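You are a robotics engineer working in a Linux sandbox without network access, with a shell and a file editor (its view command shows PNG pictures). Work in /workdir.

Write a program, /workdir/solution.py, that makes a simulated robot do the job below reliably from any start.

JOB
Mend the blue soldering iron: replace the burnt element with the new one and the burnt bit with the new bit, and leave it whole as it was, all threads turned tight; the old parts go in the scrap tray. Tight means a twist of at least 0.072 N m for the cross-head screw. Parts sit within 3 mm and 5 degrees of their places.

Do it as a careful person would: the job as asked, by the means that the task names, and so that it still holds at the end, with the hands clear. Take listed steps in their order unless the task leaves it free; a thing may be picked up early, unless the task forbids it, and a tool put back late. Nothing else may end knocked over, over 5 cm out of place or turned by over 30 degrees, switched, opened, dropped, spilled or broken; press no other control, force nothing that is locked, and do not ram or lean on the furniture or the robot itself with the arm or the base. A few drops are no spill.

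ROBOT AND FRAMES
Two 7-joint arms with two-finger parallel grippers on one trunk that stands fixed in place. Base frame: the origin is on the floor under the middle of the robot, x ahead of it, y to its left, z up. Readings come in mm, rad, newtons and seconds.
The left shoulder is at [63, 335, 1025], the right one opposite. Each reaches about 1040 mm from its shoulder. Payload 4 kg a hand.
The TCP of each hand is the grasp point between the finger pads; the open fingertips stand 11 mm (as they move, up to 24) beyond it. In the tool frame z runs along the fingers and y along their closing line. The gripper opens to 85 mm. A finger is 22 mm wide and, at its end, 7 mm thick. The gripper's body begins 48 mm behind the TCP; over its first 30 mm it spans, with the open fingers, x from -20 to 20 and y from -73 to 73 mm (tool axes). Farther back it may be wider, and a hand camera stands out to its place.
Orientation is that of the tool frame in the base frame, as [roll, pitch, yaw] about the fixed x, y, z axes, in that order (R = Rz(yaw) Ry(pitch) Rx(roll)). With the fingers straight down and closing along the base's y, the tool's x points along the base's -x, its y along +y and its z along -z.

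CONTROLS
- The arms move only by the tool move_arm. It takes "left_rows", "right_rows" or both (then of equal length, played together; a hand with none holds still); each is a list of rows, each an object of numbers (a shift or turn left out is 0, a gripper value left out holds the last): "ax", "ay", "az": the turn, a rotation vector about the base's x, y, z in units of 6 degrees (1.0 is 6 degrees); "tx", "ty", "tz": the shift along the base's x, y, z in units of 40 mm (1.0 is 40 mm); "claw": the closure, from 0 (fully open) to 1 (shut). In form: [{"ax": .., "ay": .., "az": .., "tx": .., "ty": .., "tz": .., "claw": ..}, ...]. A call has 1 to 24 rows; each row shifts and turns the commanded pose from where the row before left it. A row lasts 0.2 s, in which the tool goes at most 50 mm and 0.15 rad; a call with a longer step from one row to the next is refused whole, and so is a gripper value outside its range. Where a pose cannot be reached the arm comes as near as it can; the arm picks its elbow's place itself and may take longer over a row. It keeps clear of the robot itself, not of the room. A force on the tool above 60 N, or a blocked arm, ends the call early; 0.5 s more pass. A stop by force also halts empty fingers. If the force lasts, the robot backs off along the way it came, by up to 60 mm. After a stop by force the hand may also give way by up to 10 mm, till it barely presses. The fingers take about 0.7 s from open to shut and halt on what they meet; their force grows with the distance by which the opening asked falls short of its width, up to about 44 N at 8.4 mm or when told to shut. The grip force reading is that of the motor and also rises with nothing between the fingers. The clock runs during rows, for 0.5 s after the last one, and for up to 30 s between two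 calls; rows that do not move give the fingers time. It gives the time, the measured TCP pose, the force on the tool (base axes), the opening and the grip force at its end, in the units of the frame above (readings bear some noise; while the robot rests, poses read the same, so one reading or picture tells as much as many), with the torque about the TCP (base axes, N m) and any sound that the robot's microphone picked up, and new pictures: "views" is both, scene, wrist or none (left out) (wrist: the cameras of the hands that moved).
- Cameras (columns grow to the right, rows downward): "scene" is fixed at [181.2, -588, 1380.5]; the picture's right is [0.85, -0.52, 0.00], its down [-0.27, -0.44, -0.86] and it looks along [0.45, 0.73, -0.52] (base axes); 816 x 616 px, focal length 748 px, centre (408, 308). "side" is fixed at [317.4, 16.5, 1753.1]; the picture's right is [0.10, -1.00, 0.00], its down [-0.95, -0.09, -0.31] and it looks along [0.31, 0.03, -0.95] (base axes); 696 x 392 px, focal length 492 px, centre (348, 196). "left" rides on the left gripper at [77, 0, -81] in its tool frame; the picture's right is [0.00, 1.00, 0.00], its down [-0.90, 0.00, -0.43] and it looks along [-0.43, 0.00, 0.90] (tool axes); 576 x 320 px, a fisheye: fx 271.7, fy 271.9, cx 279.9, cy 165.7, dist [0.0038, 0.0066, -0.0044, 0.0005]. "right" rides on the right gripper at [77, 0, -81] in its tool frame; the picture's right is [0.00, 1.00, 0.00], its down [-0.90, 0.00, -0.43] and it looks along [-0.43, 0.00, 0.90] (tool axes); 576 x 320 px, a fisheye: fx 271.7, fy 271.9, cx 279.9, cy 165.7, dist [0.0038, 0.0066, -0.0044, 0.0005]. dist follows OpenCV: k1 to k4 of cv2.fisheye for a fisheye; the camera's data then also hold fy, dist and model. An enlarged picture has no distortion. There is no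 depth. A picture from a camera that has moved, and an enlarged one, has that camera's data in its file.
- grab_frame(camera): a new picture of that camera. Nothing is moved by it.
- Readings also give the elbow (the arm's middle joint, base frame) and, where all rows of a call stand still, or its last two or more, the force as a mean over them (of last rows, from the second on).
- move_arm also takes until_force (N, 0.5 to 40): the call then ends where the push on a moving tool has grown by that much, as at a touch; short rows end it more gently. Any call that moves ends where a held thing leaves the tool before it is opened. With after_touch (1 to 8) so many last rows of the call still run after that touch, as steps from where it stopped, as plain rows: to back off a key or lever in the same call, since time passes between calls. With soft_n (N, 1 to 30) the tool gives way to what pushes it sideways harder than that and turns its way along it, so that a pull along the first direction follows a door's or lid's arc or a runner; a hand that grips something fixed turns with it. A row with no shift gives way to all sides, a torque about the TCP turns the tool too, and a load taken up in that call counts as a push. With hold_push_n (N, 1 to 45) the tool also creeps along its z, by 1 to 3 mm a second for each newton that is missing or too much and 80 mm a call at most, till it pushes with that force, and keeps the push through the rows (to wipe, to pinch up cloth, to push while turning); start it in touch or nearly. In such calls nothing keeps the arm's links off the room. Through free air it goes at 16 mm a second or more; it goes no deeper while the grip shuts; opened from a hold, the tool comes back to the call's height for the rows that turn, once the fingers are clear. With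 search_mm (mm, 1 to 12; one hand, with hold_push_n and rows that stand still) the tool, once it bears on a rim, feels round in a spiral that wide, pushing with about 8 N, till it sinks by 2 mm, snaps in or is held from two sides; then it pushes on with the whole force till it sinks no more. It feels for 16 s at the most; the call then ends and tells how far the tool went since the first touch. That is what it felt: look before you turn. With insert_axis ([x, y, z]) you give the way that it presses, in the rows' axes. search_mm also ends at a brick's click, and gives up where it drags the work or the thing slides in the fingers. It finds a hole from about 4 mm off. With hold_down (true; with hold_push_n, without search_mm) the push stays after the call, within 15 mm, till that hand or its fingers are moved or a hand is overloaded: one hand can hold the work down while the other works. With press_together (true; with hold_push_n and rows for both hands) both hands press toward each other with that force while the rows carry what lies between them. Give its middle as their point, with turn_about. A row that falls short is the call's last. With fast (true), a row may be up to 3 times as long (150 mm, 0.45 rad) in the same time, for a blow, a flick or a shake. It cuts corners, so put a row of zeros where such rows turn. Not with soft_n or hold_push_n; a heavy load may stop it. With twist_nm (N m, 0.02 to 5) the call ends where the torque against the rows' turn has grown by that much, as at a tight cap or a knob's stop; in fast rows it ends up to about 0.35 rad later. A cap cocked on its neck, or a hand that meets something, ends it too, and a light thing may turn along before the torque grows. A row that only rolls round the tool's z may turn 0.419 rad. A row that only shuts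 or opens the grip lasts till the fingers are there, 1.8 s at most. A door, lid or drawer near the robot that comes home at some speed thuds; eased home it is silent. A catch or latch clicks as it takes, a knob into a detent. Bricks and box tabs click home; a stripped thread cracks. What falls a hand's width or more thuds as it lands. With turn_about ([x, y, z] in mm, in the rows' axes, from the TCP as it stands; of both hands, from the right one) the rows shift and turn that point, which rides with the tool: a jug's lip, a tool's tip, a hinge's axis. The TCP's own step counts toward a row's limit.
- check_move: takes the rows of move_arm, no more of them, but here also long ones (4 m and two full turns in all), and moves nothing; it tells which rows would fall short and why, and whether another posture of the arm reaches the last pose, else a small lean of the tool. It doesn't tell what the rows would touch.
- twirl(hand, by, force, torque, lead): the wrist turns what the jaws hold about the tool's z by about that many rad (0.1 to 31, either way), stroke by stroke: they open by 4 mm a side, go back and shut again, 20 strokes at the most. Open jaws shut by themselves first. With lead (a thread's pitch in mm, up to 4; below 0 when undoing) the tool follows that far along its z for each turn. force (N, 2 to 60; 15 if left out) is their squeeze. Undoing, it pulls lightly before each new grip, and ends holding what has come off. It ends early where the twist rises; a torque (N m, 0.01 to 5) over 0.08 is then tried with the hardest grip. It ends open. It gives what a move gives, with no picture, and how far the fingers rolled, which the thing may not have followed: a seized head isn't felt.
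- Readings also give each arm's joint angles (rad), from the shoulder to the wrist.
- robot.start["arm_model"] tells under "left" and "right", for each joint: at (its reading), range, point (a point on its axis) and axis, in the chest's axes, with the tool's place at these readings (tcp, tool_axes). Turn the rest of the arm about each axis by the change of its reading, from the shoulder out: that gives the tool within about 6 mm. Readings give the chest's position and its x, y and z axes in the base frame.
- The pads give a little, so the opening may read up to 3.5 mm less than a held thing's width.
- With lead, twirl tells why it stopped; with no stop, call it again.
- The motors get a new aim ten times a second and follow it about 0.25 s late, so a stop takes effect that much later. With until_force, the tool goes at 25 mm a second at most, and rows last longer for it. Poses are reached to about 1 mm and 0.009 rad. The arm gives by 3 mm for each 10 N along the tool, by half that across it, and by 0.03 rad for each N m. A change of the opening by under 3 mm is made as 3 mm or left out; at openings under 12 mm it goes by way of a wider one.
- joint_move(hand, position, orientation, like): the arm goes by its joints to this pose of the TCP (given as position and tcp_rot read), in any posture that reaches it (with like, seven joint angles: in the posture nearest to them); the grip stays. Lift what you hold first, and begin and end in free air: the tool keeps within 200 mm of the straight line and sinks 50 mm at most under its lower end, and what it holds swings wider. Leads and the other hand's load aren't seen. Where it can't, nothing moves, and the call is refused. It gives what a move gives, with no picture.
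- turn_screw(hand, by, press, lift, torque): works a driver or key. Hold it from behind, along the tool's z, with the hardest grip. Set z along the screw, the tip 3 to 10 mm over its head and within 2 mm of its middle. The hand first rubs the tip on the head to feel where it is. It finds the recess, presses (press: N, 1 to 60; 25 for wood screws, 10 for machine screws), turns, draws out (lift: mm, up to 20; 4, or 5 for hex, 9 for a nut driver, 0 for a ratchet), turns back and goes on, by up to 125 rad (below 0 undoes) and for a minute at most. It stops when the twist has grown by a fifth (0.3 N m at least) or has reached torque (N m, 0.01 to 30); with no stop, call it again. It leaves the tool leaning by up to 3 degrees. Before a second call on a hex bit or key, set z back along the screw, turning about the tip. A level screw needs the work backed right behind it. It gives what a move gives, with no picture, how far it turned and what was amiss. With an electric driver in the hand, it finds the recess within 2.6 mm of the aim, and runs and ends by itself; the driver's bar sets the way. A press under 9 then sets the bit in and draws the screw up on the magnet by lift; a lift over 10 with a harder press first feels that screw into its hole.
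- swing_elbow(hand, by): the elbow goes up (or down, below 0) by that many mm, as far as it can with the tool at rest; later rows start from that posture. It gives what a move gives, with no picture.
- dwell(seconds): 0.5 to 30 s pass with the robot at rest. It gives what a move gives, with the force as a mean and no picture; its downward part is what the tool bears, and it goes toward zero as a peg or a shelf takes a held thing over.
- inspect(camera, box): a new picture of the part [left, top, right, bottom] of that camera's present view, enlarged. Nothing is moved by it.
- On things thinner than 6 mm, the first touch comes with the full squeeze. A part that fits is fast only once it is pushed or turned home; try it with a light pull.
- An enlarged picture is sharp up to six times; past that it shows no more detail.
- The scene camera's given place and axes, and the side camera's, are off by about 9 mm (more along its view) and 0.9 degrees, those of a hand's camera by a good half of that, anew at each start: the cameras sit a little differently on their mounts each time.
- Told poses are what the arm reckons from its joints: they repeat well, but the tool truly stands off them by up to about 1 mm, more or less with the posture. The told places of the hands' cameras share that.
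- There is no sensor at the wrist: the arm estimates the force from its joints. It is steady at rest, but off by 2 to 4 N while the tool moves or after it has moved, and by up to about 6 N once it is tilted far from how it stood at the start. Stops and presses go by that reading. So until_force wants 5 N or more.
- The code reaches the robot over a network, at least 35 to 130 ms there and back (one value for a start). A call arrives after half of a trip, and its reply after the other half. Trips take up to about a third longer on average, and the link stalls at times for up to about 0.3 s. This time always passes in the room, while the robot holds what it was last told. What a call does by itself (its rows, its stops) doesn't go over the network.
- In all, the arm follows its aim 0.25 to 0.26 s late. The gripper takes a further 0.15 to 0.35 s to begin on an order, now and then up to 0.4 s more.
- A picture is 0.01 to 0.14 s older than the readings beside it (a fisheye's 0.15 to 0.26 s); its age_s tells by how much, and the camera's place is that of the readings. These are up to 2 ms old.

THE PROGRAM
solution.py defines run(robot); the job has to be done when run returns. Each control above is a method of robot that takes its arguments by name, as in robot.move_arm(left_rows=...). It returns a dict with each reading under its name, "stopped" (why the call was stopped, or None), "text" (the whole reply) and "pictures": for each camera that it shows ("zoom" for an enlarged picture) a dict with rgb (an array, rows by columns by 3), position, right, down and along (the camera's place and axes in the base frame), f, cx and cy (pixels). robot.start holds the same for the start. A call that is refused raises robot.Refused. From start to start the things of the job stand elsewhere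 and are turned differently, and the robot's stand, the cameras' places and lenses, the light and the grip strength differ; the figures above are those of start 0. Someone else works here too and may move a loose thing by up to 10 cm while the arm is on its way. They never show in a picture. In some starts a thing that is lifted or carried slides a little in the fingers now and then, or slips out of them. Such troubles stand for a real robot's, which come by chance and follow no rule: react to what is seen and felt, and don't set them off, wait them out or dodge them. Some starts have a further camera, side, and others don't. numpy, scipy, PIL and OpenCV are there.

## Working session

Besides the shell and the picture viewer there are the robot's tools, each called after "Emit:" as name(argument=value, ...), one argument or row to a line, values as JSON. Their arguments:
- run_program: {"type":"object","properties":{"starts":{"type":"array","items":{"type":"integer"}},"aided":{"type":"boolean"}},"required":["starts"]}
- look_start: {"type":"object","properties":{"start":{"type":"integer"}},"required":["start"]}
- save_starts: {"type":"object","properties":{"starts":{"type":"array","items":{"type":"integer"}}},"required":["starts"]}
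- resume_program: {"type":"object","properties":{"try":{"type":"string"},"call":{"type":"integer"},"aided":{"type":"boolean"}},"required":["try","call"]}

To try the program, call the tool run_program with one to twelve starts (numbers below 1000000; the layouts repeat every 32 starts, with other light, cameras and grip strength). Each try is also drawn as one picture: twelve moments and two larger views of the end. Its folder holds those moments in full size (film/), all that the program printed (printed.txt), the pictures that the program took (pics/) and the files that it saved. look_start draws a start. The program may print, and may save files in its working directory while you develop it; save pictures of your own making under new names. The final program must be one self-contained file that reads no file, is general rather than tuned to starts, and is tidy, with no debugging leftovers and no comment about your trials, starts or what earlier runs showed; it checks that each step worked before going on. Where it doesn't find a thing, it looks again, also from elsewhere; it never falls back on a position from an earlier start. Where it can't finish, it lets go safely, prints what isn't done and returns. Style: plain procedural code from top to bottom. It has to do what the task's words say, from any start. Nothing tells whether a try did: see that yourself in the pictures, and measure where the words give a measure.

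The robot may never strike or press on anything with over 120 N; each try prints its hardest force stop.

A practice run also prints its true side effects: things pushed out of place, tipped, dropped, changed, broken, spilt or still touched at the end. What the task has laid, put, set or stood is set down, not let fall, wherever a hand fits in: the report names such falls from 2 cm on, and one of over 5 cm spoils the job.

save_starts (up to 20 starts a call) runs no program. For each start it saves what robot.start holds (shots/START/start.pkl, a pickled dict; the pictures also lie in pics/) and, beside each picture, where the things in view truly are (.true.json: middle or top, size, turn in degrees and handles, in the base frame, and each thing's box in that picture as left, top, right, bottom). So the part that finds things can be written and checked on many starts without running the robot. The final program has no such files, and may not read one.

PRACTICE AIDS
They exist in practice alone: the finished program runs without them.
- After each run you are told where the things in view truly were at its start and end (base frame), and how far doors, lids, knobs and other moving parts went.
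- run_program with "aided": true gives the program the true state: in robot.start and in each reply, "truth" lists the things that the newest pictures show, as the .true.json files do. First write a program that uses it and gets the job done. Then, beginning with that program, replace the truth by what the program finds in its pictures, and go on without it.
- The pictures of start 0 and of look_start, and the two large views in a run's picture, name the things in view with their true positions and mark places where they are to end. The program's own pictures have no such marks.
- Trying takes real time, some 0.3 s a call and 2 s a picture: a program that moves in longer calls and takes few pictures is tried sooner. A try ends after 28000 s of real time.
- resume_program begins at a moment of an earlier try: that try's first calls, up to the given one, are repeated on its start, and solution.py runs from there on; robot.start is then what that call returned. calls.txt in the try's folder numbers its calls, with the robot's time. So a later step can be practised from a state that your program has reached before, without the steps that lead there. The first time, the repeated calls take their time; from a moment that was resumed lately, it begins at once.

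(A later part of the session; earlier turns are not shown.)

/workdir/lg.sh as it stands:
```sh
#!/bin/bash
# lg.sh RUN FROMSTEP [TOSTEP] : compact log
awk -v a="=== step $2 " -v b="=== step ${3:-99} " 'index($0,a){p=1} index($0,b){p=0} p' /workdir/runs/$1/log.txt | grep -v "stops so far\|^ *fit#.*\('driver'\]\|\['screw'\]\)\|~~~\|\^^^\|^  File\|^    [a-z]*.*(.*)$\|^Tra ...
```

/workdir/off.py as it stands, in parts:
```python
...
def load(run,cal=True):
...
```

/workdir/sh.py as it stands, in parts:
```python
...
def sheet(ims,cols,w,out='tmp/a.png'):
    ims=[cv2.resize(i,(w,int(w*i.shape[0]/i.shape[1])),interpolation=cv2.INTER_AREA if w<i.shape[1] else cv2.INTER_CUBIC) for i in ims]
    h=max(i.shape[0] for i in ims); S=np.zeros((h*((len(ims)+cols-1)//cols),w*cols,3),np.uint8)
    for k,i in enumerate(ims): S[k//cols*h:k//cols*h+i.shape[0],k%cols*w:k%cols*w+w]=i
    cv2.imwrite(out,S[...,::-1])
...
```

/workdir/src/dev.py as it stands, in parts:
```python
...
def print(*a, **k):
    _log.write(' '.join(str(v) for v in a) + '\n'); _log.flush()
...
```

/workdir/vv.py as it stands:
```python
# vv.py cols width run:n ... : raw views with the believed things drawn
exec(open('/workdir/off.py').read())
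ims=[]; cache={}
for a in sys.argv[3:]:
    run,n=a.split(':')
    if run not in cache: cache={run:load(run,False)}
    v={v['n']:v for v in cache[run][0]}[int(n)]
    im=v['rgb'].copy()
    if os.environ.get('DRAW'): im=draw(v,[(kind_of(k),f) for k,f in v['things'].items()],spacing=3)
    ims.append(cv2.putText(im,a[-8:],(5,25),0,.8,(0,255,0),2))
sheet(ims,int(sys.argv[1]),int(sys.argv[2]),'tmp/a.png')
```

```bash
cd /workdir && for s in 4 9 21 28; do echo "##### $s"; grep -E "^=== step|FORCED|HUNTED|Trouble|GAVE|left the tool" runs/031_start$s/log.txt | sed 's/  */ /g' | cut -c1-210; done
```

```text
##### 4
=== step 0 finding the things call 0 t 0.0 real 0
=== step 1 scrapping the burnt bit call 33 t 74.6 real 165
FORCED DROP (1, 'way') old bit [607.02 27.98 986.92]
HUNTED old bit <[606. 25.5 739.9] z[ 0. -0. 1.]> [([606.0, 25.0, 771.0], 0, -38.0)]
=== step 2 undoing the screws call 88 t 210.7 real 308
FORCED DROP (2, 'way') driver [ 427.39 -148.32 844.2 ]
HUNTED driver <[ 434.5 -196.2 757.5] z[ 0.98 0.17 -0.06]> [([534.0, -179.0, 748.0], 173, 9.0)]
=== step 3 taking out the first screw call 492 t 998.2 real 1344
FORCED DROP (3, 'way') first screw [ 580.03 103.46 1001.08]
HUNTED first screw <[577.8 103.3 759.5] z[ 0. 0. -1.]> [([686.0, 50.0, 887.0], 0, 81.0), ([686.0, 89.0, 887.0], 0, 63.0), ([578.0, 103.0, 750.0], 0, 16.0)]
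=== step 4 taking out the second screw call 527 t 1068.3 real 1413
=== step 5 taking out the third screw call 560 t 1132.5 real 1491
FORCED DROP (5, 'way') third screw [623.35 129.41 937.4 ]
HUNTED third screw <[623.9 130.6 759.5] z[ 0. 0. -1.]> [([716.0, -87.0, 761.0], 0, -44.0), ([623.0, 131.0, 750.0], 0, 67.0), ([578.0, 103.0, 750.0], 0, 16.0)]
=== step 6 scrapping the burnt element call 593 t 1194.8 real 1555
FORCED DROP (6, 'way') old element [673.23 70.28 993.24]
Trouble in scrapping the burnt element the old element could not be taken
Trouble in scrapping the burnt element the old element could not be taken
GAVE UP
=== step 7 fitting the new element call 791 t 1497.0 real 1828
FORCED DROP (7, 'way') new element [553.5 348.82 923.27]
HUNTED new element <[536.4 125.6 771.8] z[ 0.96 0.08 -0.25]> [([382.0, 416.0, 20.0], 104, -138.0)]
HUNTED new element <[482.5 56.8 771.8] z[ 0.68 -0.69 -0.25]> [([382.0, 416.0, 20.0], 104, -138.0)]
=== step 8 putting in the third screw call 906 t 1758.4 real 2068
HUNTED third screw <[624.9 154.5 745. ] z[-0.59 0.81 0. ]> [([716.0, -87.0, 761.0], 0, -44.0), ([619.0, 161.0, 744.0], 89, -146.0), ([567.0, 125.0, 744.0], 89, 31.0)]
 STOP 931 move_arm stopped in row 3 (left hand): the held thing left the tool
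HUNTED third screw <[691.5 112.4 751. ] z[0.74 0.67 0. ]> [([716.0, -87.0, 761.0], 0, -44.0), ([623.0, 163.0, 744.0], 89, -148.0), ([567.0, 125.0, 744.0], 89, 31.0)]
Trouble in putting in the third screw the left hand finds no way to get there
Trouble in putting in the third screw the left hand finds no way to get there
GAVE UP
=== step 9 putting in the second screw call 970 t 1888.7 real 2194
FORCED DROP (9, 'way') second screw [ 566.91 -145.02 1071.47]
HUNTED second screw <[ 569. -145.2 759.5] z[ 0. 0. -1.]> [([568.0, -144.0, 749.0], 0, -34.0), ([623.0, 163.0, 744.0], 89, -148.0), ([567.0, 125.0, 744.0], 89, 31.0)]
HUNTED second screw <[480. 26. 745.] z[-0. -1. 0.]> [([480.0, 16.0, 744.0], 89, -1.0), ([623.0, 163.0, 744.0], 89, -148.0), ([567.0, 125.0, 744.0], 89, 31.0)]
=== step 10 putting in the first screw call 1050 t 2055.2 real 2393
=== step 11 tightening the screws call 1083 t 2117.4 real 2456
=== step 12 fitting the new bit call 1083 t 2117.4 real 2456
FORCED DROP (12, 'way') new bit [675.07 250.44 982.15]
HUNTED new bit <[664.6 244.5 744. ] z[-0.59 -0.81 -0.01]> [([637.0, 208.0, 744.0], 90, -36.0)]
Trouble in fitting the new bit the left hand finds no way to get there
Trouble in fitting the new bit the left hand finds no way to get there
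GAVE UP
##### 9
=== step 0 finding the things call 0 t 0.0 real 0
=== step 1 scrapping the burnt bit call 33 t 74.0 real 172
FORCED DROP (1, 'way') old bit [594.52 -31.86 985.35]
HUNTED old bit <[ 337.7 -235.9 744.9] z[0. 1. 0.01]> [([166.0, 394.0, 4.0], 90, 55.0)]
HUNTED old bit <[ 340.5 -313. 742.7] z[ 0.01 1. -0.03]> [([166.0, 394.0, 4.0], 90, 55.0)]
Trouble in scrapping the burnt bit the old bit could not be taken
HUNTED old bit <[340.7 358.2 744.2] z[ 0. -1. -0.]> [([166.0, 394.0, 4.0], 90, 55.0)]
HUNTED old bit <[607.3 352.1 744.5] z[ 0.05 -1. 0.02]> [([166.0, 394.0, 4.0], 90, 55.0)]
Trouble in scrapping the burnt bit the left hand finds no way to get there
GAVE UP
=== step 2 undoing the screws call 911 t 1922.0 real 1997
=== step 3 taking out the first screw call 1283 t 2660.9 real 2866
FORCED DROP (3, 'way') first screw [ 361.17 92.38 1019.27]
HUNTED first screw <[874. 432.6 744.2] z[-0.41 -0.91 0. ]> [([586.0, 51.0, 887.0], 0, 92.0), ([204.0, 149.0, 4.0], 89, 41.0)]
=== step 4 taking out the second screw call 1536 t 3351.3 real 3513
FORCED DROP (4, 'way') second screw [626.3 -92.08 867.19]
HUNTED second screw <[ 571.7 -111.5 744.2] z[0.87 0.5 0. ]> [([581.0, -106.0, 744.0], 89, -57.0), ([204.0, 149.0, 4.0], 89, 41.0)]
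=== step 5 taking out the third screw call 1578 t 3453.3 real 3622
=== step 6 scrapping the burnt element call 1610 t 3512.2 real 3684
FORCED DROP (6, 'way') old element [573.24 70.53 992.54]
Trouble in scrapping the burnt element the iron is not seen
Trouble in scrapping the burnt element the iron is not seen
GAVE UP
=== step 7 fitting the new element call 1640 t 3568.7 real 3754
FORCED DROP (7, 'way') new element [ 314.45 202.59 1067.68]
HUNTED new element <[347.4 55.8 771.4] z[-0.94 -0. -0.33]> [([346.0, 232.0, 20.0], 104, 113.0)]
HUNTED new element <[347.7 31.1 772. ] z[-0.95 -0. -0.32]> [([346.0, 232.0, 20.0], 104, 113.0)]
HUNTED new element <[347.5 57.1 772.2] z[-0.95 -0. -0.33]> [([346.0, 232.0, 20.0], 104, 113.0)]
Trouble in fitting the new element the left hand finds no way to get there
Trouble in fitting the new element the left hand finds no way to get there
GAVE UP
=== step 8 putting in the third screw call 1786 t 3966.2 real 4334
Trouble in putting in the third screw the left hand finds no way to get there
Trouble in putting in the third screw the left hand finds no way to get there
GAVE UP
=== step 9 putting in the second screw call 1788 t 3981.5 real 4368
Trouble in putting in the second screw the left hand finds no way to get there
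Trouble in putting in the second screw the left hand finds no way to get there
GAVE UP
=== step 10 putting in the first screw call 1788 t 3981.5 real 4391
Trouble in putting in the first screw the left hand finds no way to get there
Trouble in putting in the first screw the left hand finds no way to get there
GAVE UP
=== step 11 tightening the screws call 1790 t 3993.6 real 4414
=== step 12 fitting the new bit call 1790 t 3993.6 real 4414
Trouble in fitting the new bit the left hand finds no way to get there
FORCED DROP (12, 'way') new bit [475.47 54.09 880.78]
HUNTED new bit <[476.8 55.5 739.7] z[-0. 0. 1.]> [([476.0, 55.0, 771.0], 0, -82.0)]
Trouble in fitting the new bit the right hand finds no way to get there
GAVE UP
##### 21
=== step 0 finding the things call 0 t 0.0 real 0
=== step 1 scrapping the burnt bit call 33 t 74.2 real 173
=== step 2 undoing the screws call 54 t 143.8 real 245
FORCED DROP (2, 'way') driver [450.1 30.07 959.22]
HUNTED driver <[558.5 19.7 757.3] z[-0.33 -0.94 -0.04]> [([525.0, -79.0, 748.0], 170, -109.0)]
=== step 3 taking out the first screw call 508 t 1055.3 real 1446
=== step 4 taking out the second screw call 539 t 1116.8 real 1517
FORCED DROP (4, 'way') second screw [ 691.39 -117.86 868.17]
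HUNTED second screw <[ 690.3 -117.6 766. ] z[ 0.74 -0.67 0. ]> [([696.0, -123.0, 766.0], 89, 46.0), ([636.0, -11.0, 887.0], 0, -25.0), ([688.0, -111.0, 761.0], 0, 124.0)]
=== step 5 taking out the third screw call 570 t 1177.7 real 1584
FORCED DROP (5, 'way') third screw [ 566.99 28.67 1000.83]
HUNTED third screw <[568. 28. 758.5] z[ 0. 0. -1.]> [([567.0, 28.0, 750.0], 0, -52.0), ([688.0, -111.0, 761.0], 0, 124.0)]
=== step 6 scrapping the burnt element call 618 t 1285.6 real 1688
FORCED DROP (6, 'route') old element [ 772.2 -366.59 884.97]
HUNTED old element None [([770.0, -337.0, 766.0], 106, -133.0)]
Trouble in scrapping the burnt element the old element was not found again
HUNTED old element None [([770.0, -337.0, 766.0], 106, -133.0)]
Trouble in scrapping the burnt element the old element was not found again
GAVE UP
=== step 7 fitting the new element call 831 t 1832.1 real 2302
Trouble in fitting the new element the right hand finds no way to get there
Trouble in fitting the new element the right hand finds no way to get there
GAVE UP
=== step 8 putting in the third screw call 846 t 1871.6 real 2346
FORCED DROP (8, 'way') third screw [567.98 28.31 832.81]
HUNTED third screw <[611.8 31.7 744. ] z[-0.99 0.1 0. ]> [([602.0, 32.0, 744.0], 89, -94.0), ([688.0, -111.0, 761.0], 0, 124.0)]
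HUNTED third screw <[452. -41.5 744. ] z[ 0.99 -0.1 0. ]> [([461.0, -43.0, 744.0], 89, 80.0), ([688.0, -111.0, 761.0], 0, 124.0)]
=== step 9 putting in the second screw call 942 t 2057.0 real 2535
FORCED DROP (9, 'way') second screw [ 631.5 -134.34 1078.39]
HUNTED second screw <[484. -8. 758.5] z[ 0. 0. -1.]> [([636.0, -11.0, 887.0], 0, -75.0), ([689.0, -111.0, 761.0], 0, 124.0)]
Trouble in putting in the second screw the second screw could not be taken
Trouble in putting in the second screw the second screw could not be taken
GAVE UP
=== step 10 putting in the first screw call 1132 t 2474.6 real 2914
FORCED DROP (10, 'way') first screw [ 688.03 -111.31 1000.29]
HUNTED first screw <[ 723.5 -257.9 744. ] z[-0.59 -0.81 0. ]> [([718.0, -266.0, 744.0], 89, 146.0), ([636.0, -11.0, 887.0], 0, -75.0), ([796.0, -88.0, 749.0], 180, 84.0)]
=== step 11 tightening the screws call 1192 t 2586.3 real 3008
=== step 12 fitting the new bit call 1192 t 2586.3 real 3008
FORCED DROP (12, 'way') new bit [539.61 23.05 879.78]
HUNTED new bit <[540.3 23.1 738.8] z[-0. 0. 1.]> [([540.0, 23.0, 771.0], 0, -49.0)]
HUNTED new bit <[ 849.4 -212.8 745.1] z[-0.12 -0.99 0.04]> [([625.0, -29.0, 899.0], 0, -69.0)]
Trouble in fitting the new bit the right hand finds no way to get there
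Trouble in fitting the new bit the right hand finds no way to get there
GAVE UP
##### 28
=== step 0 finding the things call 0 t 0.0 real 0
=== step 1 scrapping the burnt bit call 34 t 76.2 real 164
FORCED DROP (1, 'way') old bit [ 619.07 -102.88 986.95]
HUNTED old bit <[574.3 -50.2 744.8] z[ 0.37 -0.93 0.01]> [([587.0, -79.0, 744.0], 90, -158.0)]
=== step 2 undoing the screws call 77 t 193.8 real 282
=== step 3 taking out the first screw call 436 t 928.5 real 1342
FORCED DROP (3, 'way') first screw [ 534.95 -24.85 1002.41]
HUNTED first screw <[524.9 -29.1 745.1] z[-0.87 -0.5 0. ]> [([636.0, 39.0, 887.0], 0, 62.0), ([518.0, -34.0, 744.0], 89, 117.0)]
=== step 4 taking out the second screw call 472 t 1007.1 real 1418
=== step 5 taking out the third screw call 495 t 1047.9 real 1466
FORCED DROP (5, 'route') third screw [ 651.1 -132.5 775.98]
HUNTED third screw <[ 650.1 -132.4 759.6] z[ 0. 0. -1.]> [([704.0, -135.0, 761.0], 0, 54.0), ([651.0, -133.0, 750.0], 0, 139.0), ([518.0, -34.0, 744.0], 89, 117.0)]
=== step 6 scrapping the burnt element call 531 t 1135.9 real 1569
FORCED DROP (6, 'way') old element [ 620.59 -113.42 925.27]
HUNTED old element <[544. -66.9 772.3] z[-0.04 0.97 -0.25]> [([543.0, -20.0, 760.0], 104, 172.0)]
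 STOP 564 joint_move stopped (right hand): the held thing left the tool
HUNTED old element <[ 524.9 -100.6 772. ] z[ 0.15 0.96 -0.24]> [([533.0, -54.0, 760.0], 104, 161.0)]
 STOP 589 joint_move stopped (right hand): the held thing left the tool
HUNTED old element <[477.7 121.9 772.9] z[ 0.02 0.97 -0.24]> [([479.0, 169.0, 760.0], 104, 169.0)]
HUNTED old element <[479.9 87.2 772.9] z[ 0. 0.97 -0.24]> [([480.0, 134.0, 760.0], 104, 170.0)]
=== step 7 fitting the new element call 689 t 1503.6 real 1941
FORCED DROP (7, 'way') new element [599.68 245.32 893.02]
HUNTED new element None [([578.0, 246.0, 787.0], 24, 177.0)]
Trouble in fitting the new element the new element was not found again
HUNTED new element None [([578.0, 246.0, 787.0], 24, 177.0)]
Trouble in fitting the new element the new element was not found again
GAVE UP
=== step 8 putting in the third screw call 865 t 2003.9 real 2741
FORCED DROP (8, 'way') third screw [ 649.16 -129.63 893.38]
HUNTED third screw <[ 643. -129.3 745.1] z[-0.91 0.41 0. ]> [([635.0, -126.0, 744.0], 89, 68.0), ([518.0, -34.0, 744.0], 89, 118.0)]
 STOP 914 move_arm stopped in row 4 (left hand): the held thing left the tool
Trouble in putting in the third screw the third screw does not come off
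Trouble in putting in the third screw the third screw does not come off
GAVE UP
=== step 9 putting in the second screw call 943 t 2124.5 real 2881
FORCED DROP (9, 'way') second screw [626.49 -78.61 895.17]
HUNTED second screw <[626. -78. 759.6] z[ 0. 0. -1.]> [([627.0, -80.0, 750.0], 0, 71.0), ([636.0, 39.0, 887.0], 0, -154.0), ([518.0, -34.0, 744.0], 89, 118.0)]
HUNTED second screw <[481.5 59. 745.1] z[0. 1. 0.]> [([481.0, 67.0, 744.0], 89, 3.0), ([636.0, 39.0, 887.0], 0, -154.0), ([518.0, -34.0, 744.0], 89, 118.0)]
=== step 10 putting in the first screw call 1057 t 2368.3 real 3167
FORCED DROP (10, 'way') first screw [525.25 -28.3 819.61]
HUNTED first screw <[456.1 -90.8 745.1] z[0.59 0.81 0. ]> [([636.0, 39.0, 887.0], 0, -154.0), ([462.0, -83.0, 744.0], 89, 142.0)]
=== step 11 tightening the screws call 1122 t 2487.2 real 3314
=== step 12 fitting the new bit call 1122 t 2487.2 real 3314
FORCED DROP (12, 'route') new bit [617.79 110.25 898.53]
HUNTED new bit <[618.8 110.2 740.5] z[-0. 0. 1.]> [([619.0, 110.0, 771.0], 0, -39.0)]
HUNTED new bit <[ 975. -379.1 744.5] z[ 0.42 -0.91 -0. ]> [([625.0, 20.0, 899.0], 0, -43.0)]
Trouble in fitting the new bit the right hand finds no way to get there
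Trouble in fitting the new bit the right hand finds no way to get there
GAVE UP
```

```bash
cd /workdir && ls runs/031_start21 runs/031_start21/film | head -40; python - <<'E'
import pickle,numpy as np
for s in range(32):
    S=pickle.load(open(f'shots/{s}/start.pkl','rb')); p=S['pictures']['scene']
    print(s,np.round(p['position']),np.round(p['along'],2),round(p['f']),p['rgb'].shape, 'side' in S['pictures'] and np.round(S['pictures']['side']['position']))
E
```

```text
runs/031_start21:
D.pkl
F.pkl
calls.txt
cp0.pkl
cp1.pkl
cp10.pkl
cp11.pkl
cp12.pkl
cp2.pkl
cp3.pkl
cp4.pkl
cp5.pkl
cp6.pkl
cp7.pkl
cp8.pkl
cp9.pkl
cpend.pkl
film
film.png
log.txt
pics
printed.txt
solution.py

runs/031_start21/film:
00_0s.png
01_70s.png
02_166s.png
03_265s.png
04_413s.png
05_634s.png
06_1030s.png
07_1270s.png
08_1571s.png
09_1936s.png
10_2385s.png
11_2842s.png
0 [ 181. -588. 1380.] [ 0.45  0.73 -0.52] 748 (616, 816, 3) [ 317.   16. 1753.]
1 [ 223.    9. 1822.] [ 0.35  0.14 -0.93] 846 (616, 816, 3) [ 836.  -82. 1822.]
2 [ 249. -913. 1211.] [ 0.38  0.87 -0.32] 778 (616, 816, 3) [ 414. -120. 1858.]
3 [ 158.  555. 1481.] [ 0.5  -0.6  -0.63] 830 (616, 816, 3) [ 451. -107. 1862.]
4 [   4.  541. 1453.] [ 0.67 -0.48 -0.57] 809 (616, 816, 3) [ 402.   51. 1890.]
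5 [ 450.  577. 1458.] [ 0.13 -0.76 -0.64] 780 (616, 816, 3) [ 316.  -34. 1801.]
6 [ 372.  434. 1661.] [ 0.36 -0.43 -0.82] 732 (616, 816, 3) [ 740.  -46. 1844.]
7 [ 183.  703. 1502.] [ 0.38 -0.66 -0.65] 727 (616, 816, 3) [ 263. -155. 1856.]
8 [ 365. -155. 1829.] [ 0.26  0.16 -0.95] 792 (616, 816, 3) [ 878.  165. 2164.]
9 [  94. -682. 1512.] [ 0.51  0.62 -0.59] 836 (616, 816, 3) [ 346.  -72. 1880.]
10 [  17. -720. 1201.] [ 0.66  0.68 -0.32] 830 (616, 816, 3) [ 697.  273. 1781.]
11 [ 926.  454. 1646.] [-0.47 -0.46 -0.76] 734 (616, 816, 3) [ 141. -245. 2180.]
12 [ 223.  545. 1424.] [ 0.46 -0.65 -0.6 ] 842 (616, 816, 3) [ 392. -355. 1760.]
13 [ 238.  661. 1561.] [ 0.34 -0.62 -0.7 ] 728 (616, 816, 3) [ 148. -108. 2190.]
14 [ 219. -595. 1497.] [ 0.34  0.71 -0.62] 810 (616, 816, 3) [ 3.500e+02 -1.000e+00  1.811e+03]
15 [ 276. -605. 1635.] [ 0.3   0.6  -0.75] 843 (616, 816, 3) [ 363.  209. 1791.]
16 [ 236.  646. 1483.] [ 0.35 -0.66 -0.66] 734 (616, 816, 3) [ 3.470e+02 -1.000e+00  1.847e+03]
17 [ 385. -625. 1680.] [ 0.19  0.54 -0.82] 802 (616, 816, 3) [ 289.   60. 1776.]
18 [ 308. -201. 1856.] [ 0.27  0.11 -0.96] 846 (616, 816, 3) [ 751.  266. 2197.]
19 [ 429.  -52. 1806.] [ 0.17  0.02 -0.99] 709 (616, 816, 3) [ 858. -378. 2122.]
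20 [ 397. -646. 1615.] [ 0.22  0.6  -0.77] 770 (616, 816, 3) [ 392.   78. 1724.]
21 [ 482.  568. 1454.] [ 0.11 -0.78 -0.62] 842 (616, 816, 3) [ 356. -224. 1802.]
22 [ 310.  741. 1430.] [ 0.23 -0.76 -0.61] 770 (616, 816, 3) [ 275. -106. 1828.]
23 [ 348.  446. 1627.] [ 0.28 -0.49 -0.83] 846 (616, 816, 3) [ 385. -160. 1813.]
24 [ 369.   16. 1864.] [ 0.25  0.02 -0.97] 774 (616, 816, 3) [ 945. -125. 2200.]
25 [ 318. -231. 1861.] [ 0.34  0.16 -0.93] 846 (616, 816, 3) [ 728.  245. 1861.]
26 [ 408.  605. 1443.] [ 0.13 -0.78 -0.61] 757 (616, 816, 3) [ 204.  -87. 1793.]
27 [ 238.  708. 1554.] [ 0.37 -0.61 -0.7 ] 725 (616, 816, 3) [ 373.   44. 1898.]
28 [ 358.  618. 1468.] [ 0.3  -0.71 -0.64] 757 (616, 816, 3) [ 278.   14. 1798.]
29 [ 323.   89. 1900.] [ 0.23 -0.08 -0.97] 845 (616, 816, 3) [ 866. -359. 2168.]
30 [ 306.  458. 1666.] [ 0.33 -0.52 -0.79] 829 (616, 816, 3) [2.430e+02 2.000e+00 2.176e+03]
31 [ 216.  668. 1582.] [ 0.32 -0.59 -0.74] 753 (616, 816, 3) [ 196.   20. 1868.]
```

```bash
cd /workdir && cat sh.py && python - <<'E'
import pickle,numpy as np
from sh import sheet
ims=[pickle.load(open(f'shots/{s}/start.pkl','rb'))['pictures']['scene']['rgb'] for s in (0,1,2,3,4,5,6,9,21)]
sheet(ims,3,600,'tmp/a.png')
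E
```

```text
import pickle,sys,cv2,numpy as np
def sheet(ims,cols,w,out='tmp/a.png'):
    ims=[cv2.resize(i,(w,int(w*i.shape[0]/i.shape[1])),interpolation=cv2.INTER_AREA if w<i.shape[1] else cv2.INTER_CUBIC) for i in ims]
    h=max(i.shape[0] for i in ims); S=np.zeros((h*((len(ims)+cols-1)//cols),w*cols,3),np.uint8)
    for k,i in enumerate(ims): S[k//cols*h:k//cols*h+i.shape[0],k%cols*w:k%cols*w+w]=i
    cv2.imwrite(out,S[...,::-1])
if __name__=='__main__':
    V=pickle.load(open(sys.argv[1]+'/D.pkl','rb'))['views']
    V=eval('V'+sys.argv[4]) if len(sys.argv)>4 else V; [v.update(rgb=cv2.imdecode(v['rgb'],1)) for v in V if v['rgb'].ndim<3]
    sheet([cv2.putText(v['rgb'].copy(),'%s %s'%(v['n'],v['tag']),(5,25),0,.8,(0,255,0),2) for v in V],int(sys.argv[2]),int(sys.argv[3]))
```

View /workdir/tmp/a.png

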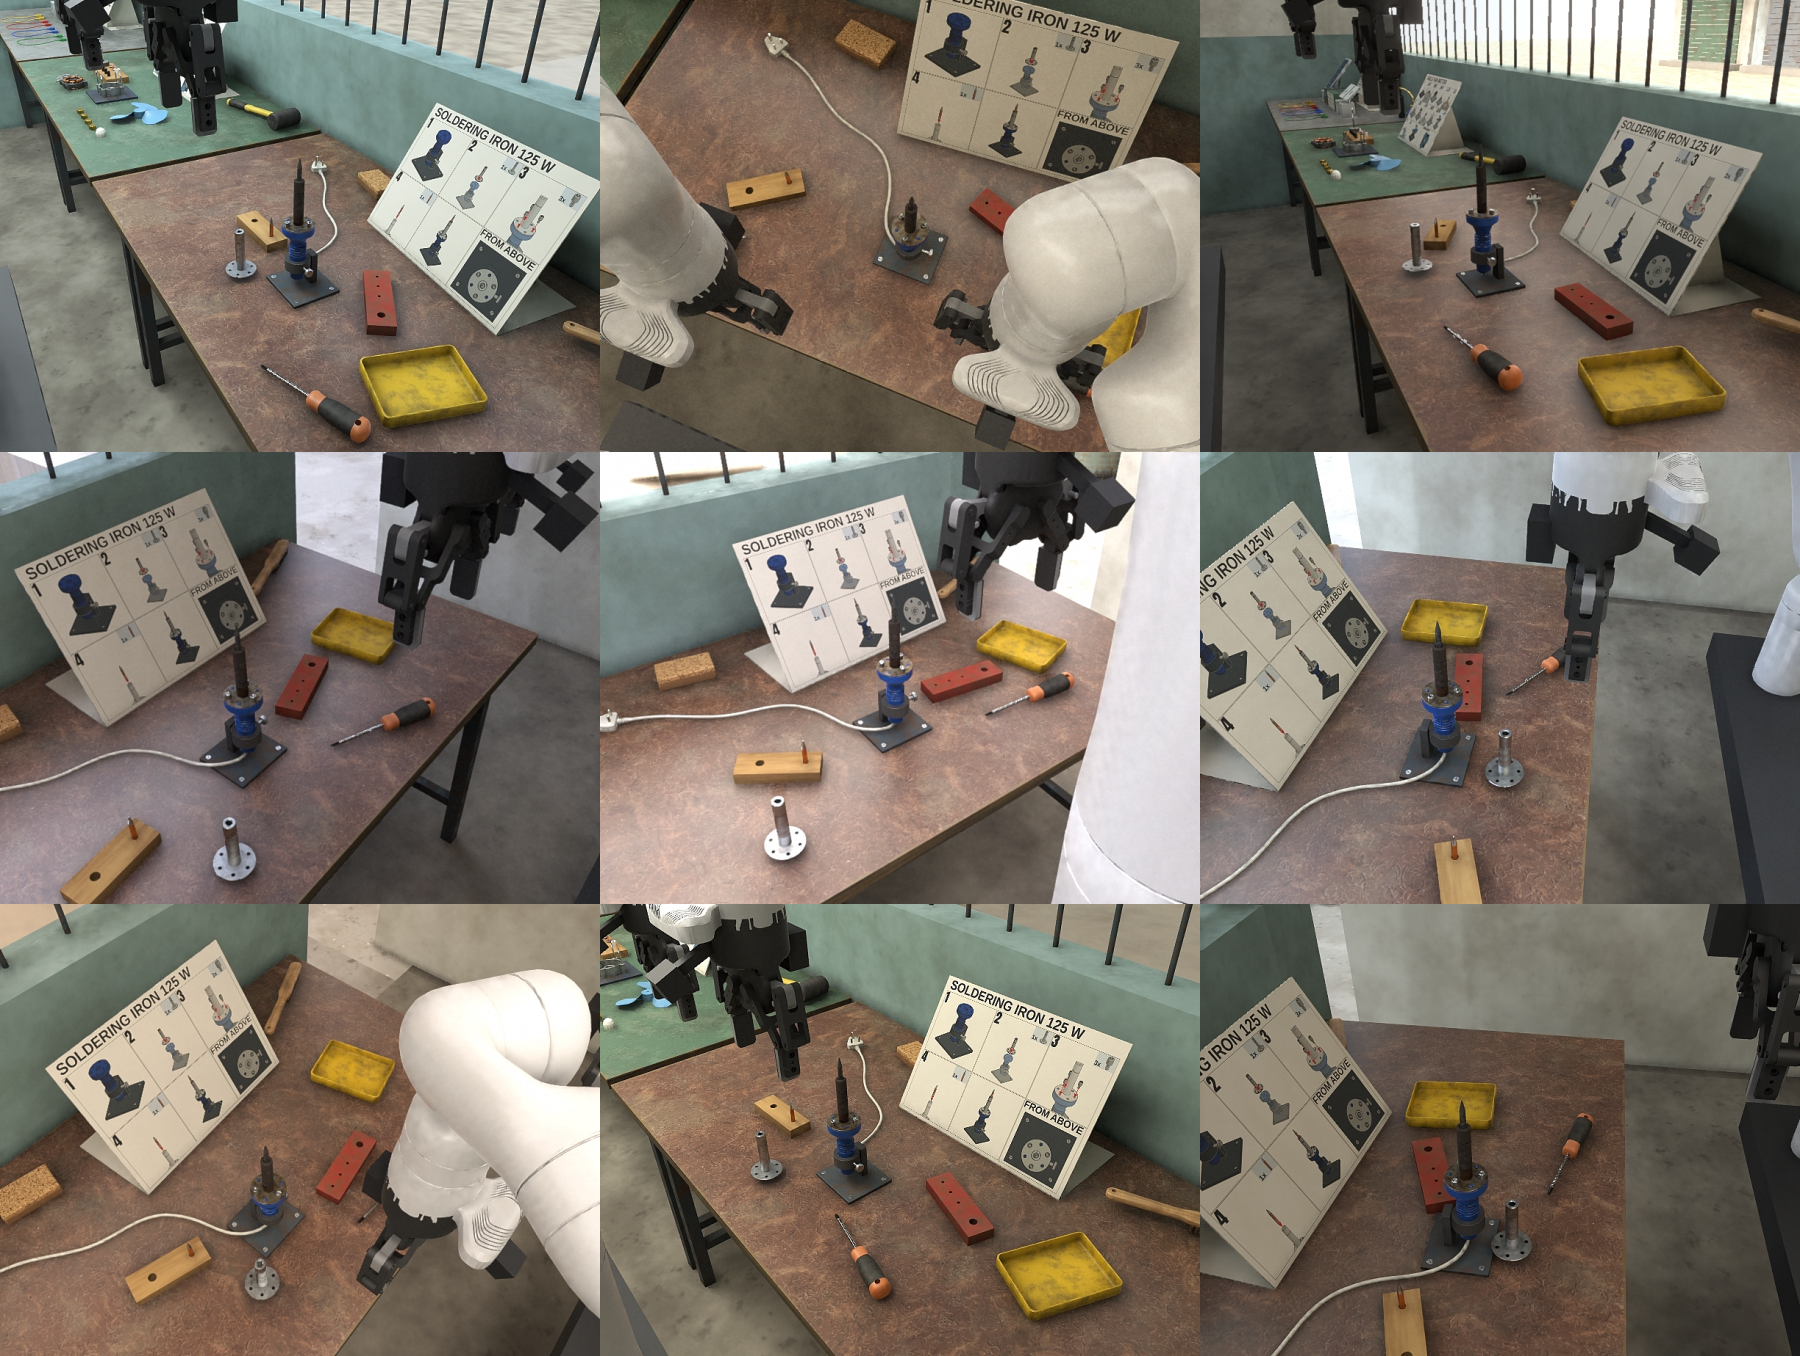

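```bash
cd /workdir && W=200 ./lg.sh 031_start4 8 9 | head -60; echo ......; W=200 ./lg.sh 031_start28 8 9 | head -70
```

```text
=== step 8 putting in the third screw call 906 t 1758.4 real 2068
>take (third screw,(<[686.1 88.8 877. ] z[0. 0. 1.]>)) c 906 t 1758.4
 choose_grip -> (8176.88,left,(90,11.50,(-11,0,21.50))) 
 >lay_in_the_open (third screw) c 906 t 1758.4
 search screw (<[628.7 146.3 745. ] z[-0.5 0.87 0. ]>,0.03)
 search screw (<[638.6 110.5 751. ] z[0.67 0.74 0. ]>,0.04)
 search screw (<[637.6 110.5 751. ] z[0.67 0.74 0. ]>,0.10)
 >hunt (third screw,[623.93 130.57 759.46]) c 913 t 1770.7
HUNTED third screw <[624.9 154.5 745. ] z[-0.59 0.81 0. ]> [([716.0, -87.0, 761.0], 0, -44.0), ([619.0, 161.0, 744.0], 89, -146.0), ([567.0, 125.0, 744.0], 89, 31.0)]
 confirm (left,third screw) -> False 
 choose_grip -> (3.48,left,(90,11.50,(-11,0,21.50))) 
 search screw (<[625.2 155.2 745. ] z[-0.59 0.81 0. ]>,0.77)
 confirm (left,third screw,0) -> True 
 STOP 931 move_arm stopped in row 3 (left hand): the held thing left the tool
>take (third screw,(<[686.1 88.8 877. ] z[0. 0. 1.]>)) c 932 t 1809.1
 choose_grip -> (4.49,left,(74,11.50,(-11.70,0,22.10))) 
 fit#327 v [940] ['iron', 'element'] q 0.76 d [0.2 0.18 0.72] [0. 0. 0.03]
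 fit#329 v [942] ['iron', 'element'] q 0.72 d [-0.18 0.09 0.27] [ 0. 0. -0.]
 fit#331 v [944] ['iron', 'element'] q 0.68 d [-0.29 0.04 -0.65] [ 0. 0. -0.12]
 >hunt (third screw,[685.9 89.14 877.39]) c 944 t 1833.6
 search screw (<[696.2 117.6 751. ] z[0.81 0.59 0. ]>,0.52)
 search screw (<[691.5 112.4 751. ] z[0.74 0.67 0. ]>,0.51)
HUNTED third screw <[691.5 112.4 751. ] z[0.74 0.67 0. ]> [([716.0, -87.0, 761.0], 0, -44.0), ([623.0, 163.0, 744.0], 89, -148.0), ([567.0, 125.0, 744.0], 89, 31.0)]
 confirm (left,third screw,0) -> False 
>take (third screw,(<[685.9 89.1 877.4] z[0. 0. 1.]>)) c 955 t 1859.2
 choose_grip -> (254.11,left,(90,11.50,(-11,0,21.50))) 
 >lay_in_the_open (third screw) c 955 t 1859.2
 route left 3 cost 7.7 [655.82 166.24 794.44] [-0.26 1.03 -0.23 1.94 1.03 -0.82 -0.06]
 search screw (<[681.1 94.6 751. ] z[0.5 0.87 0. ]>,0.34)
 search screw (<[734.1 123.5 751. ] z[-0.87 -0.5 0. ]>,0.24)
 search screw (<[682.1 94.6 751. ] z[0.5 0.87 0. ]>,0.51)
 confirm (left,third screw) -> True 
 choose_grip -> (361.74,left,(90,11.50,(-11,0,21.50))) 
 >lay_in_the_open (third screw) c 965 t 1877.0
 route left 3 cost 177.6 [631.59 134.72 794.44] [ 0.46 1.03 0.39 2.2 0.41 -1.24 -0.33]
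olution.py", line 1713, in g
<run_path>.NoWay: the left hand finds no way to get there
Trouble in putting in the third screw the left hand finds no way to get there
>take (third screw,(<[685.9 89.1 877.4] z[0. 0. 1.]>)) c 969 t 1887.5
 choose_grip -> (361.56,left,(90,11.50,(-11,0,21.50))) 
 >lay_in_the_open (third screw) c 969 t 1887.5
 route left 3 cost 178.1 [631.59 134.72 794.44] [-0.34 1.19 -0.71 2.17 0.11 -0.97 0.77]
olution.py", line 1713, in g
<run_path>.NoWay: the left hand finds no way to get there
Trouble in putting in the third screw the left hand finds no way to get there
GAVE UP
......
=== step 8 putting in the third screw call 865 t 2003.9 real 2741
>take (third screw,(<[635.1 39.6 878. ] z[-0. -0. 1.]>)) c 865 t 2003.9
 choose_grip -> (8249.54,right,(90,11.50,(-11,0,21.50))) 
 >lay_in_the_open (third screw) c 865 t 2003.9
 search screw (<[ 649.1 -129.4 759.6] z[ 0. 0. -1.]>,0.56)
 confirm (right,third screw) -> True 
 grip_and_lift -> True w 8.8 F [-1. -0.5 -0.3]
 >set_in_the_open (right,[-8.53 0. 22.01],0) c 875 t 2019.5
FORCED DROP (8, 'way') third screw [ 649.16 -129.63 893.38]
 TEXT move_arm ['heard: thud']
>hunt (third screw,[ 649.46 -129.31 893.4 ]) c 879 t 2025.8
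 search screw (<[ 642.1 -128.2 745.1] z[-0.91 0.41 0. ]>,0.66)
 search screw (<[ 643. -129.3 745.1] z[-0.91 0.41 0. ]>,0.73)
HUNTED third screw <[ 643. -129.3 745.1] z[-0.91 0.41 0. ]> [([635.0, -126.0, 744.0], 89, 68.0), ([518.0, -34.0, 744.0], 89, 118.0)]
>take (third screw,(<[635.1 39.6 878. ] z[-0. -0. 1.]>)) c 887 t 2044.1
 choose_grip -> (4.63,left,(90,11.50,(-11,0,21.50))) 
 route left 0 cost 3.5 [ 622.48 -120.19 821.61] [ 0.61 1.34 -0.57 0.26 0.55 1.58 2.81]
 search screw (<[ 642.9 -128.5 745.1] z[-0.91 0.41 0. ]>,0.70)
 confirm (left,third screw,0) -> True 
 grip_and_lift -> True w 8.8 F [-2. 0. -1.4]
take -> left 
>deliver c 900 t 2063.1
 fit#288 v [905] ['iron'] q 0.65 d [ 1.11 0.1 -1.17] [-0. -0. 0.]
 confirm (left,iron,0) -> True 
 fit#289 v [906] ['pivot', 'screw'] q 0.32 d [-0.26 -0.06 -0.05] [0.01 0.02 0.02]
 fit#290 v [906] ['pivot', 'screw'] q 0.57 d [-0.76 -0.31 0.86] [0.03 0.91 0.04]
 STOP 914 move_arm stopped in row 4 (left hand): the held thing left the tool
>take (third screw,(<[636.2 39.7 876.8] z[-0. -0. 1.]>)) c 915 t 2084.0
 choose_grip -> (1.45,left,(74,11.50,(-11.70,0,22.10))) 
 fit#291 v [918] ['iron', 'screw'] q 0.81 d [-0.09 -0.77 -0.88] [-0. -0. -0.09]
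 confirm (left,third screw,0) -> True 
 STOP 925 move_arm stopped in row 4 (left hand): TOUCH
 if close(tool, routes[best][1], 10, 7) and grip_and_lift(hand, name, tool, grip[2], *widths):
<run_path>.Failed: the third screw does not come off
Trouble in putting in the third screw the third screw does not come off
>take (third screw,(<[636.1 38.9 876. ] z[-0. -0. 1.]>)) c 929 t 2103.8
 choose_grip -> (1.89,left,(74,11.50,(-11.70,0,22.10))) 
 fit#293 v [933] ['iron', 'screw'] q 0.83 d [-0.72 -0.1 0.18] [-0. -0. -0.01]
 confirm (left,third screw,0) -> True 
 STOP 939 move_arm stopped in row 4 (left hand): TOUCH
 if close(tool, routes[best][1], 10, 7) and grip_and_lift(hand, name, tool, grip[2], *widths):
<run_path>.Failed: the third screw does not come off
Trouble in putting in the third screw the third screw does not come off
GAVE UP
```

```bash
cd /workdir && W=200 ./lg.sh 031_start21 9 10 | head -50; echo ......; W=200 ./lg.sh 031_start4 12 | head -50
```

```text
=== step 9 putting in the second screw call 942 t 2057.0 real 2535
>take (second screw,(<[636. -49. 877.3] z[-0. 0. 1.]>)) c 942 t 2057.0
 choose_grip -> (3.30,right,(90,11.50,(-11,0,21.50))) 
 search screw (<[ 689.6 -116.6 766. ] z[ 0.74 -0.67 0. ]>,0.73)
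 confirm (right,second screw,0) -> True 
 grip_and_lift -> True w 8.8 F [-2.2 0.8 -1.2]
take -> right 
>deliver c 952 t 2072.1
FORCED DROP (9, 'way') second screw [ 631.5 -134.34 1078.39]
 TEXT move_arm ['heard: thud']
>take (second screw,(<[636. -49. 877.3] z[-0. 0. 1.]>)) c 956 t 2079.8
 choose_grip -> (3.07,right,(74,11.50,(-11.70,0,22.10))) 
 fit#280 v [959] ['iron', 'screw'] q 0.68 d [ 0.29 -0.19 0.16] [ 0. 0. -0.17]
 fit#282 v [961] ['iron', 'screw'] q 0.65 d [ 0.2 -0.26 -0.42] [-0. 0. -0.09]
 fit#284 v [963] ['iron', 'screw'] q 0.61 d [-0.31 0.37 0.02] [-0. 0. 0.03]
 >hunt (second screw,[636.07 -49.08 877.02]) c 963 t 2096.1
 search screw (<[551.9 29.6 744. ] z[-0.41 -0.91 0. ]>,0.65)
 search screw (<[543.9 -8.2 744. ] z[0.67 0.74 0. ]>,0.03)
 search screw (<[475.6 0.9 744. ] z[ 0.99 -0.1 0. ]>,0.51)
 search screw (<[483.5 -7.5 758.5] z[ 0. 0. -1.]>,0.49)
 search screw (<[524.8 -3.1 744. ] z[ 0.98 -0.21 0. ]>,0.48)
 search screw (<[539. -5. 744.] z[ 0.99 -0.1 0. ]>,0.32)
 search screw (<[598. -81. 764.5] z[ 0. 0. -1.]>,0.56)
 search screw (<[597. -84. 764.5] z[ 0. 0. -1.]>,0.17)
 search screw (<[696.3 44. 744. ] z[-0.98 -0.21 0. ]>,0.53)
 search screw (<[663.4 26.3 744. ] z[0.87 0.5 0. ]>,0.28)
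 search screw (<[560. -9. 758.5] z[ 0. 0. -1.]>,0.49)
 search screw (<[552.1 -37. 744. ] z[0.31 0.95 0. ]>,0.25)
 search screw (<[663.2 27.8 750. ] z[-0.87 -0.5 0. ]>,0.50)
 search screw (<[643. 12.4 750. ] z[0.74 0.67 0. ]>,0.32)
 search screw (<[520.1 -83.7 744. ] z[0.41 0.91 0. ]>,0.48)
 search screw (<[539.8 -61.3 744. ] z[0.1 0.99 0. ]>,-0.03)
 search screw (<[519.1 -89. 744. ] z[0.31 0.95 0. ]>,0.48)
 search screw (<[540.4 -56.7 758.5] z[ 0. 0. -1.]>,-0.07)
 search screw (<[735. 50.9 744. ] z[-0.95 -0.31 0. ]>,0.59)
 search screw (<[711. 44.6 744. ] z[-0.98 -0.21 0. ]>,0.05)
 search screw (<[670. -81. 764.5] z[ 0. 0. -1.]>,0.59)
 search screw (<[686.7 -82.6 750. ] z[-0.81 0.59 0. ]>,0.06)
 search screw (<[563. 38.3 744. ] z[-0.21 -0.98 0. ]>,0.56)
 search screw (<[558.6 -3.1 744. ] z[-0.59 0.81 0. ]>,-0.07)
 search screw (<[483. -8. 758.5] z[ 0. 0. -1.]>,0.54)
 search screw (<[484. -8. 758.5] z[ 0. 0. -1.]>,0.50)
HUNTED second screw <[484. -8. 758.5] z[ 0. 0. -1.]> [([636.0, -11.0, 887.0], 0, -75.0), ([689.0, -111.0, 761.0], 0, 124.0)]
 confirm (right,second screw,0) -> False 
>take (second screw,(<[636.1 -49.1 877. ] z[-0. 0. 1.]>)) c 1043 t 2315.3
 choose_grip -> (7117.65,right,(90,11.50,(-11,0,21.50))) 
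 >lay_in_the_open (second screw) c 1043 t 2315.3
 search screw (<[496.7 -16.9 744. ] z[-0.91 0.41 0. ]>,0.52)
 confirm (left,second screw) -> True 
 choose_grip -> (143.74,right,(90,11.50,(-11,0,21.50))) 
......
=== step 12 fitting the new bit call 1083 t 2117.4 real 2456
>take (new bit,(<[674.8 70.4 946. ] z[0. 0. 1.]>)) c 1083 t 2117.4
 choose_grip -> (1.88,left,(62,41,(0,0,18))) 
 fit#353 v [1087] ['spares', 'bit'] q 0.93 d [ 0.02 -0.08 0.07] [-0. 0. -0.08]
 search spares (<[700.3 287.3 739.7] z[-0. -0. 1.]>,0.93)
 fit#354 v [1087] ['bit'] q 0.80 d [ 0. 0.02 -0.13] [0. 0.01 0. ]
 confirm (left,new bit,0) -> True 
 grip_and_lift -> True w 7.9 F [-0.4 -0.5 2.3]
take -> left 
>deliver c 1093 t 2138.2
FORCED DROP (12, 'way') new bit [675.07 250.44 982.15]
 TEXT move_arm ['heard: thud, thud']
>take (new bit,(<[674.8 70.4 946. ] z[0. 0. 1.]>)) c 1097 t 2145.3
 choose_grip -> (1.39,left,(62,41,(0,0,18))) 
 fit#355 v [1105] ['spares', 'bit'] q 0.78 d [-1.17 0.24 -0.21] [-0. 0. 0.07]
 search spares (<[701.2 288.2 739.4] z[-0. -0. 1.]>,0.78)
 fit#356 v [1105] ['bit'] q 0.11 d [ 0.01 0.08 -0. ] [-0.03 0.01 -0. ]
 fit#357 v [1107] ['spares', 'bit'] q 0.76 d [-0.05 -0.27 0.05] [-0. 0. 0.]
 search spares (<[701. 288.3 739.5] z[-0. -0. 1.]>,0.76)
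 fit#358 v [1107] ['bit'] q 0.10 d [ 0.01 0. -0. ] [0. 0. 0.]
 fit#359 v [1109] ['spares', 'bit'] q 0.78 d [ 0.51 0.24 -0.2 ] [-0. 0. -0.13]
 search spares (<[700.9 287.7 739.4] z[-0. -0. 1.]>,0.78)
 fit#360 v [1109] ['bit'] q 0.12 d [ 0. -0.05 -0.01] [ 0.03 -0. 0. ]
 >hunt (new bit,[676.02 250.4 745.16]) c 1109 t 2172.7
 search bit (<[655.4 234.2 744.5] z[-0.6 -0.8 -0. ]>,0.83)
 search bit (<[658.2 236.1 744.5] z[-0.59 -0.81 -0. ]>,0.47)
 search bit (<[679.7 257.3 744.5] z[-0.67 -0.74 0. ]>,0.56)
 search bit (<[664.6 244.5 744. ] z[-0.59 -0.81 -0.01]>,0.55)
HUNTED new bit <[664.6 244.5 744. ] z[-0.59 -0.81 -0.01]> [([637.0, 208.0, 744.0], 90, -36.0)]
 confirm (left,new bit,0) -> False 
>take (new bit,(<[674.8 70.4 946. ] z[0. 0. 1.]>)) c 1133 t 2212.7
 choose_grip -> (3.63,left,(90,39,(0,0,21.50))) 
 fit#361 v [1137] ['bit'] q 0.42 d [ 0.04 -2.22 -0.07] [ 0.72 0.01 -0. ]
 search bit (<[651.2 226. 744.5] z[-0.58 -0.81 0. ]>,0.55)
 confirm (left,new bit,0) -> True 
 choose_grip -> (2.71,left,(90,39,(0,0,21.50))) 
 fit#362 v [1140] ['bit'] q 0.43 d [-0.08 -2.58 -0.13] [ 1.04 -0.06 0. ]
 search bit (<[628.6 194.3 740.5] z[ 0. -0. 1.]>,0.52)
 confirm (left,new bit,0) -> True 
 choose_grip -> (1.70,left,(62,41,(0,0,18))) 
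 fit#363 v [1147] ['bit'] q 0.15 d [ 0.14 -0.54 -0.02] [-0. 0. -0.]
 search bit (<[692.1 109. 744.8] z[0.84 0.54 0.01]>,0.45)
 confirm (left,new bit,0) -> True 
 choose_grip -> (150.52,left,(90,39,(0,0,21.50))) 
 >lay_in_the_open (new bit) c 1147 t 2242.6
 route left 4 cost 48.9 [731.62 134.43 821.6 ] [ 0.47 1.24 0.83 0.58 -0.78 1.5 -0.62]
olution.py", line 1713, in g
<run_path>.NoWay: the left hand finds no way to get there
Trouble in fitting the new bit the left hand finds no way to get there
>take (new bit,(<[674.8 70.4 946. ] z[0. 0. 1.]>)) c 1150 t 2250.8
```

```bash
cd /workdir && python - <<'E'
import pickle
D=pickle.load(open('runs/031_start4/D.pkl','rb'))
print([v['n'] for v in D['views'] if 915<v['n']<960 or v['n']>1105])
for m in D['moves']:
    if 923<=m[0]<=932: print(m[0],m[1],m[2],m[3]['left_position'],m[3]['left_gripper_width'],m[3]['left_wrist_force'])
E
```

```text
[916, 918, 920, 926, 940, 942, 944, 948, 950, 952, 1107, 1109, 1112, 1116, 1120, 1126, 1130, 1137, 1140, 1147]
923 move_arm 1790.6 [380.0, 429.9, 1120.8] 17.2 [0.1, -3.0, -0.4]
924 joint_move 1796.4 [536.0, 330.9, 982.6] 17.2 [0.9, -2.4, -0.6]
925 joint_move 1802.2 [611.4, 172.4, 821.2] 17.2 [-0.4, 0.0, 0.6]
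927 move_arm 1803.8 [612.5, 173.5, 797.1] 17.2 [0.1, -0.7, -0.2]
928 move_arm 1805.6 [611.3, 173.4, 768.9] 17.2 [1.3, 0.2, -0.3]
929 move_arm 1806.3 [612.2, 173.7, 766.6] 17.2 [0.8, -1.1, -0.5]
930 move_arm 1807.5 [612.0, 173.5, 767.5] 8.4 [-0.7, -1.5, 0.2]
931 move_arm 1808.3 [612.4, 173.7, 775.1] 0.0 [1.3, -3.1, 0.6]
932 move_arm 1809.1 [612.5, 173.7, 775.1] 0.0 [1.4, -3.1, 0.5]
```

```bash
cd /workdir && DRAW=1 python vv.py 4 470 031_start4:926 031_start4:948 031_start4:1112 031_start4:1116 031_start4:1120 031_start4:1126 031_start4:1130 031_start4:1137 031_start4:1140 031_start4:1147 031_start4:916 031_start4:920
```

```text
(no output)
```

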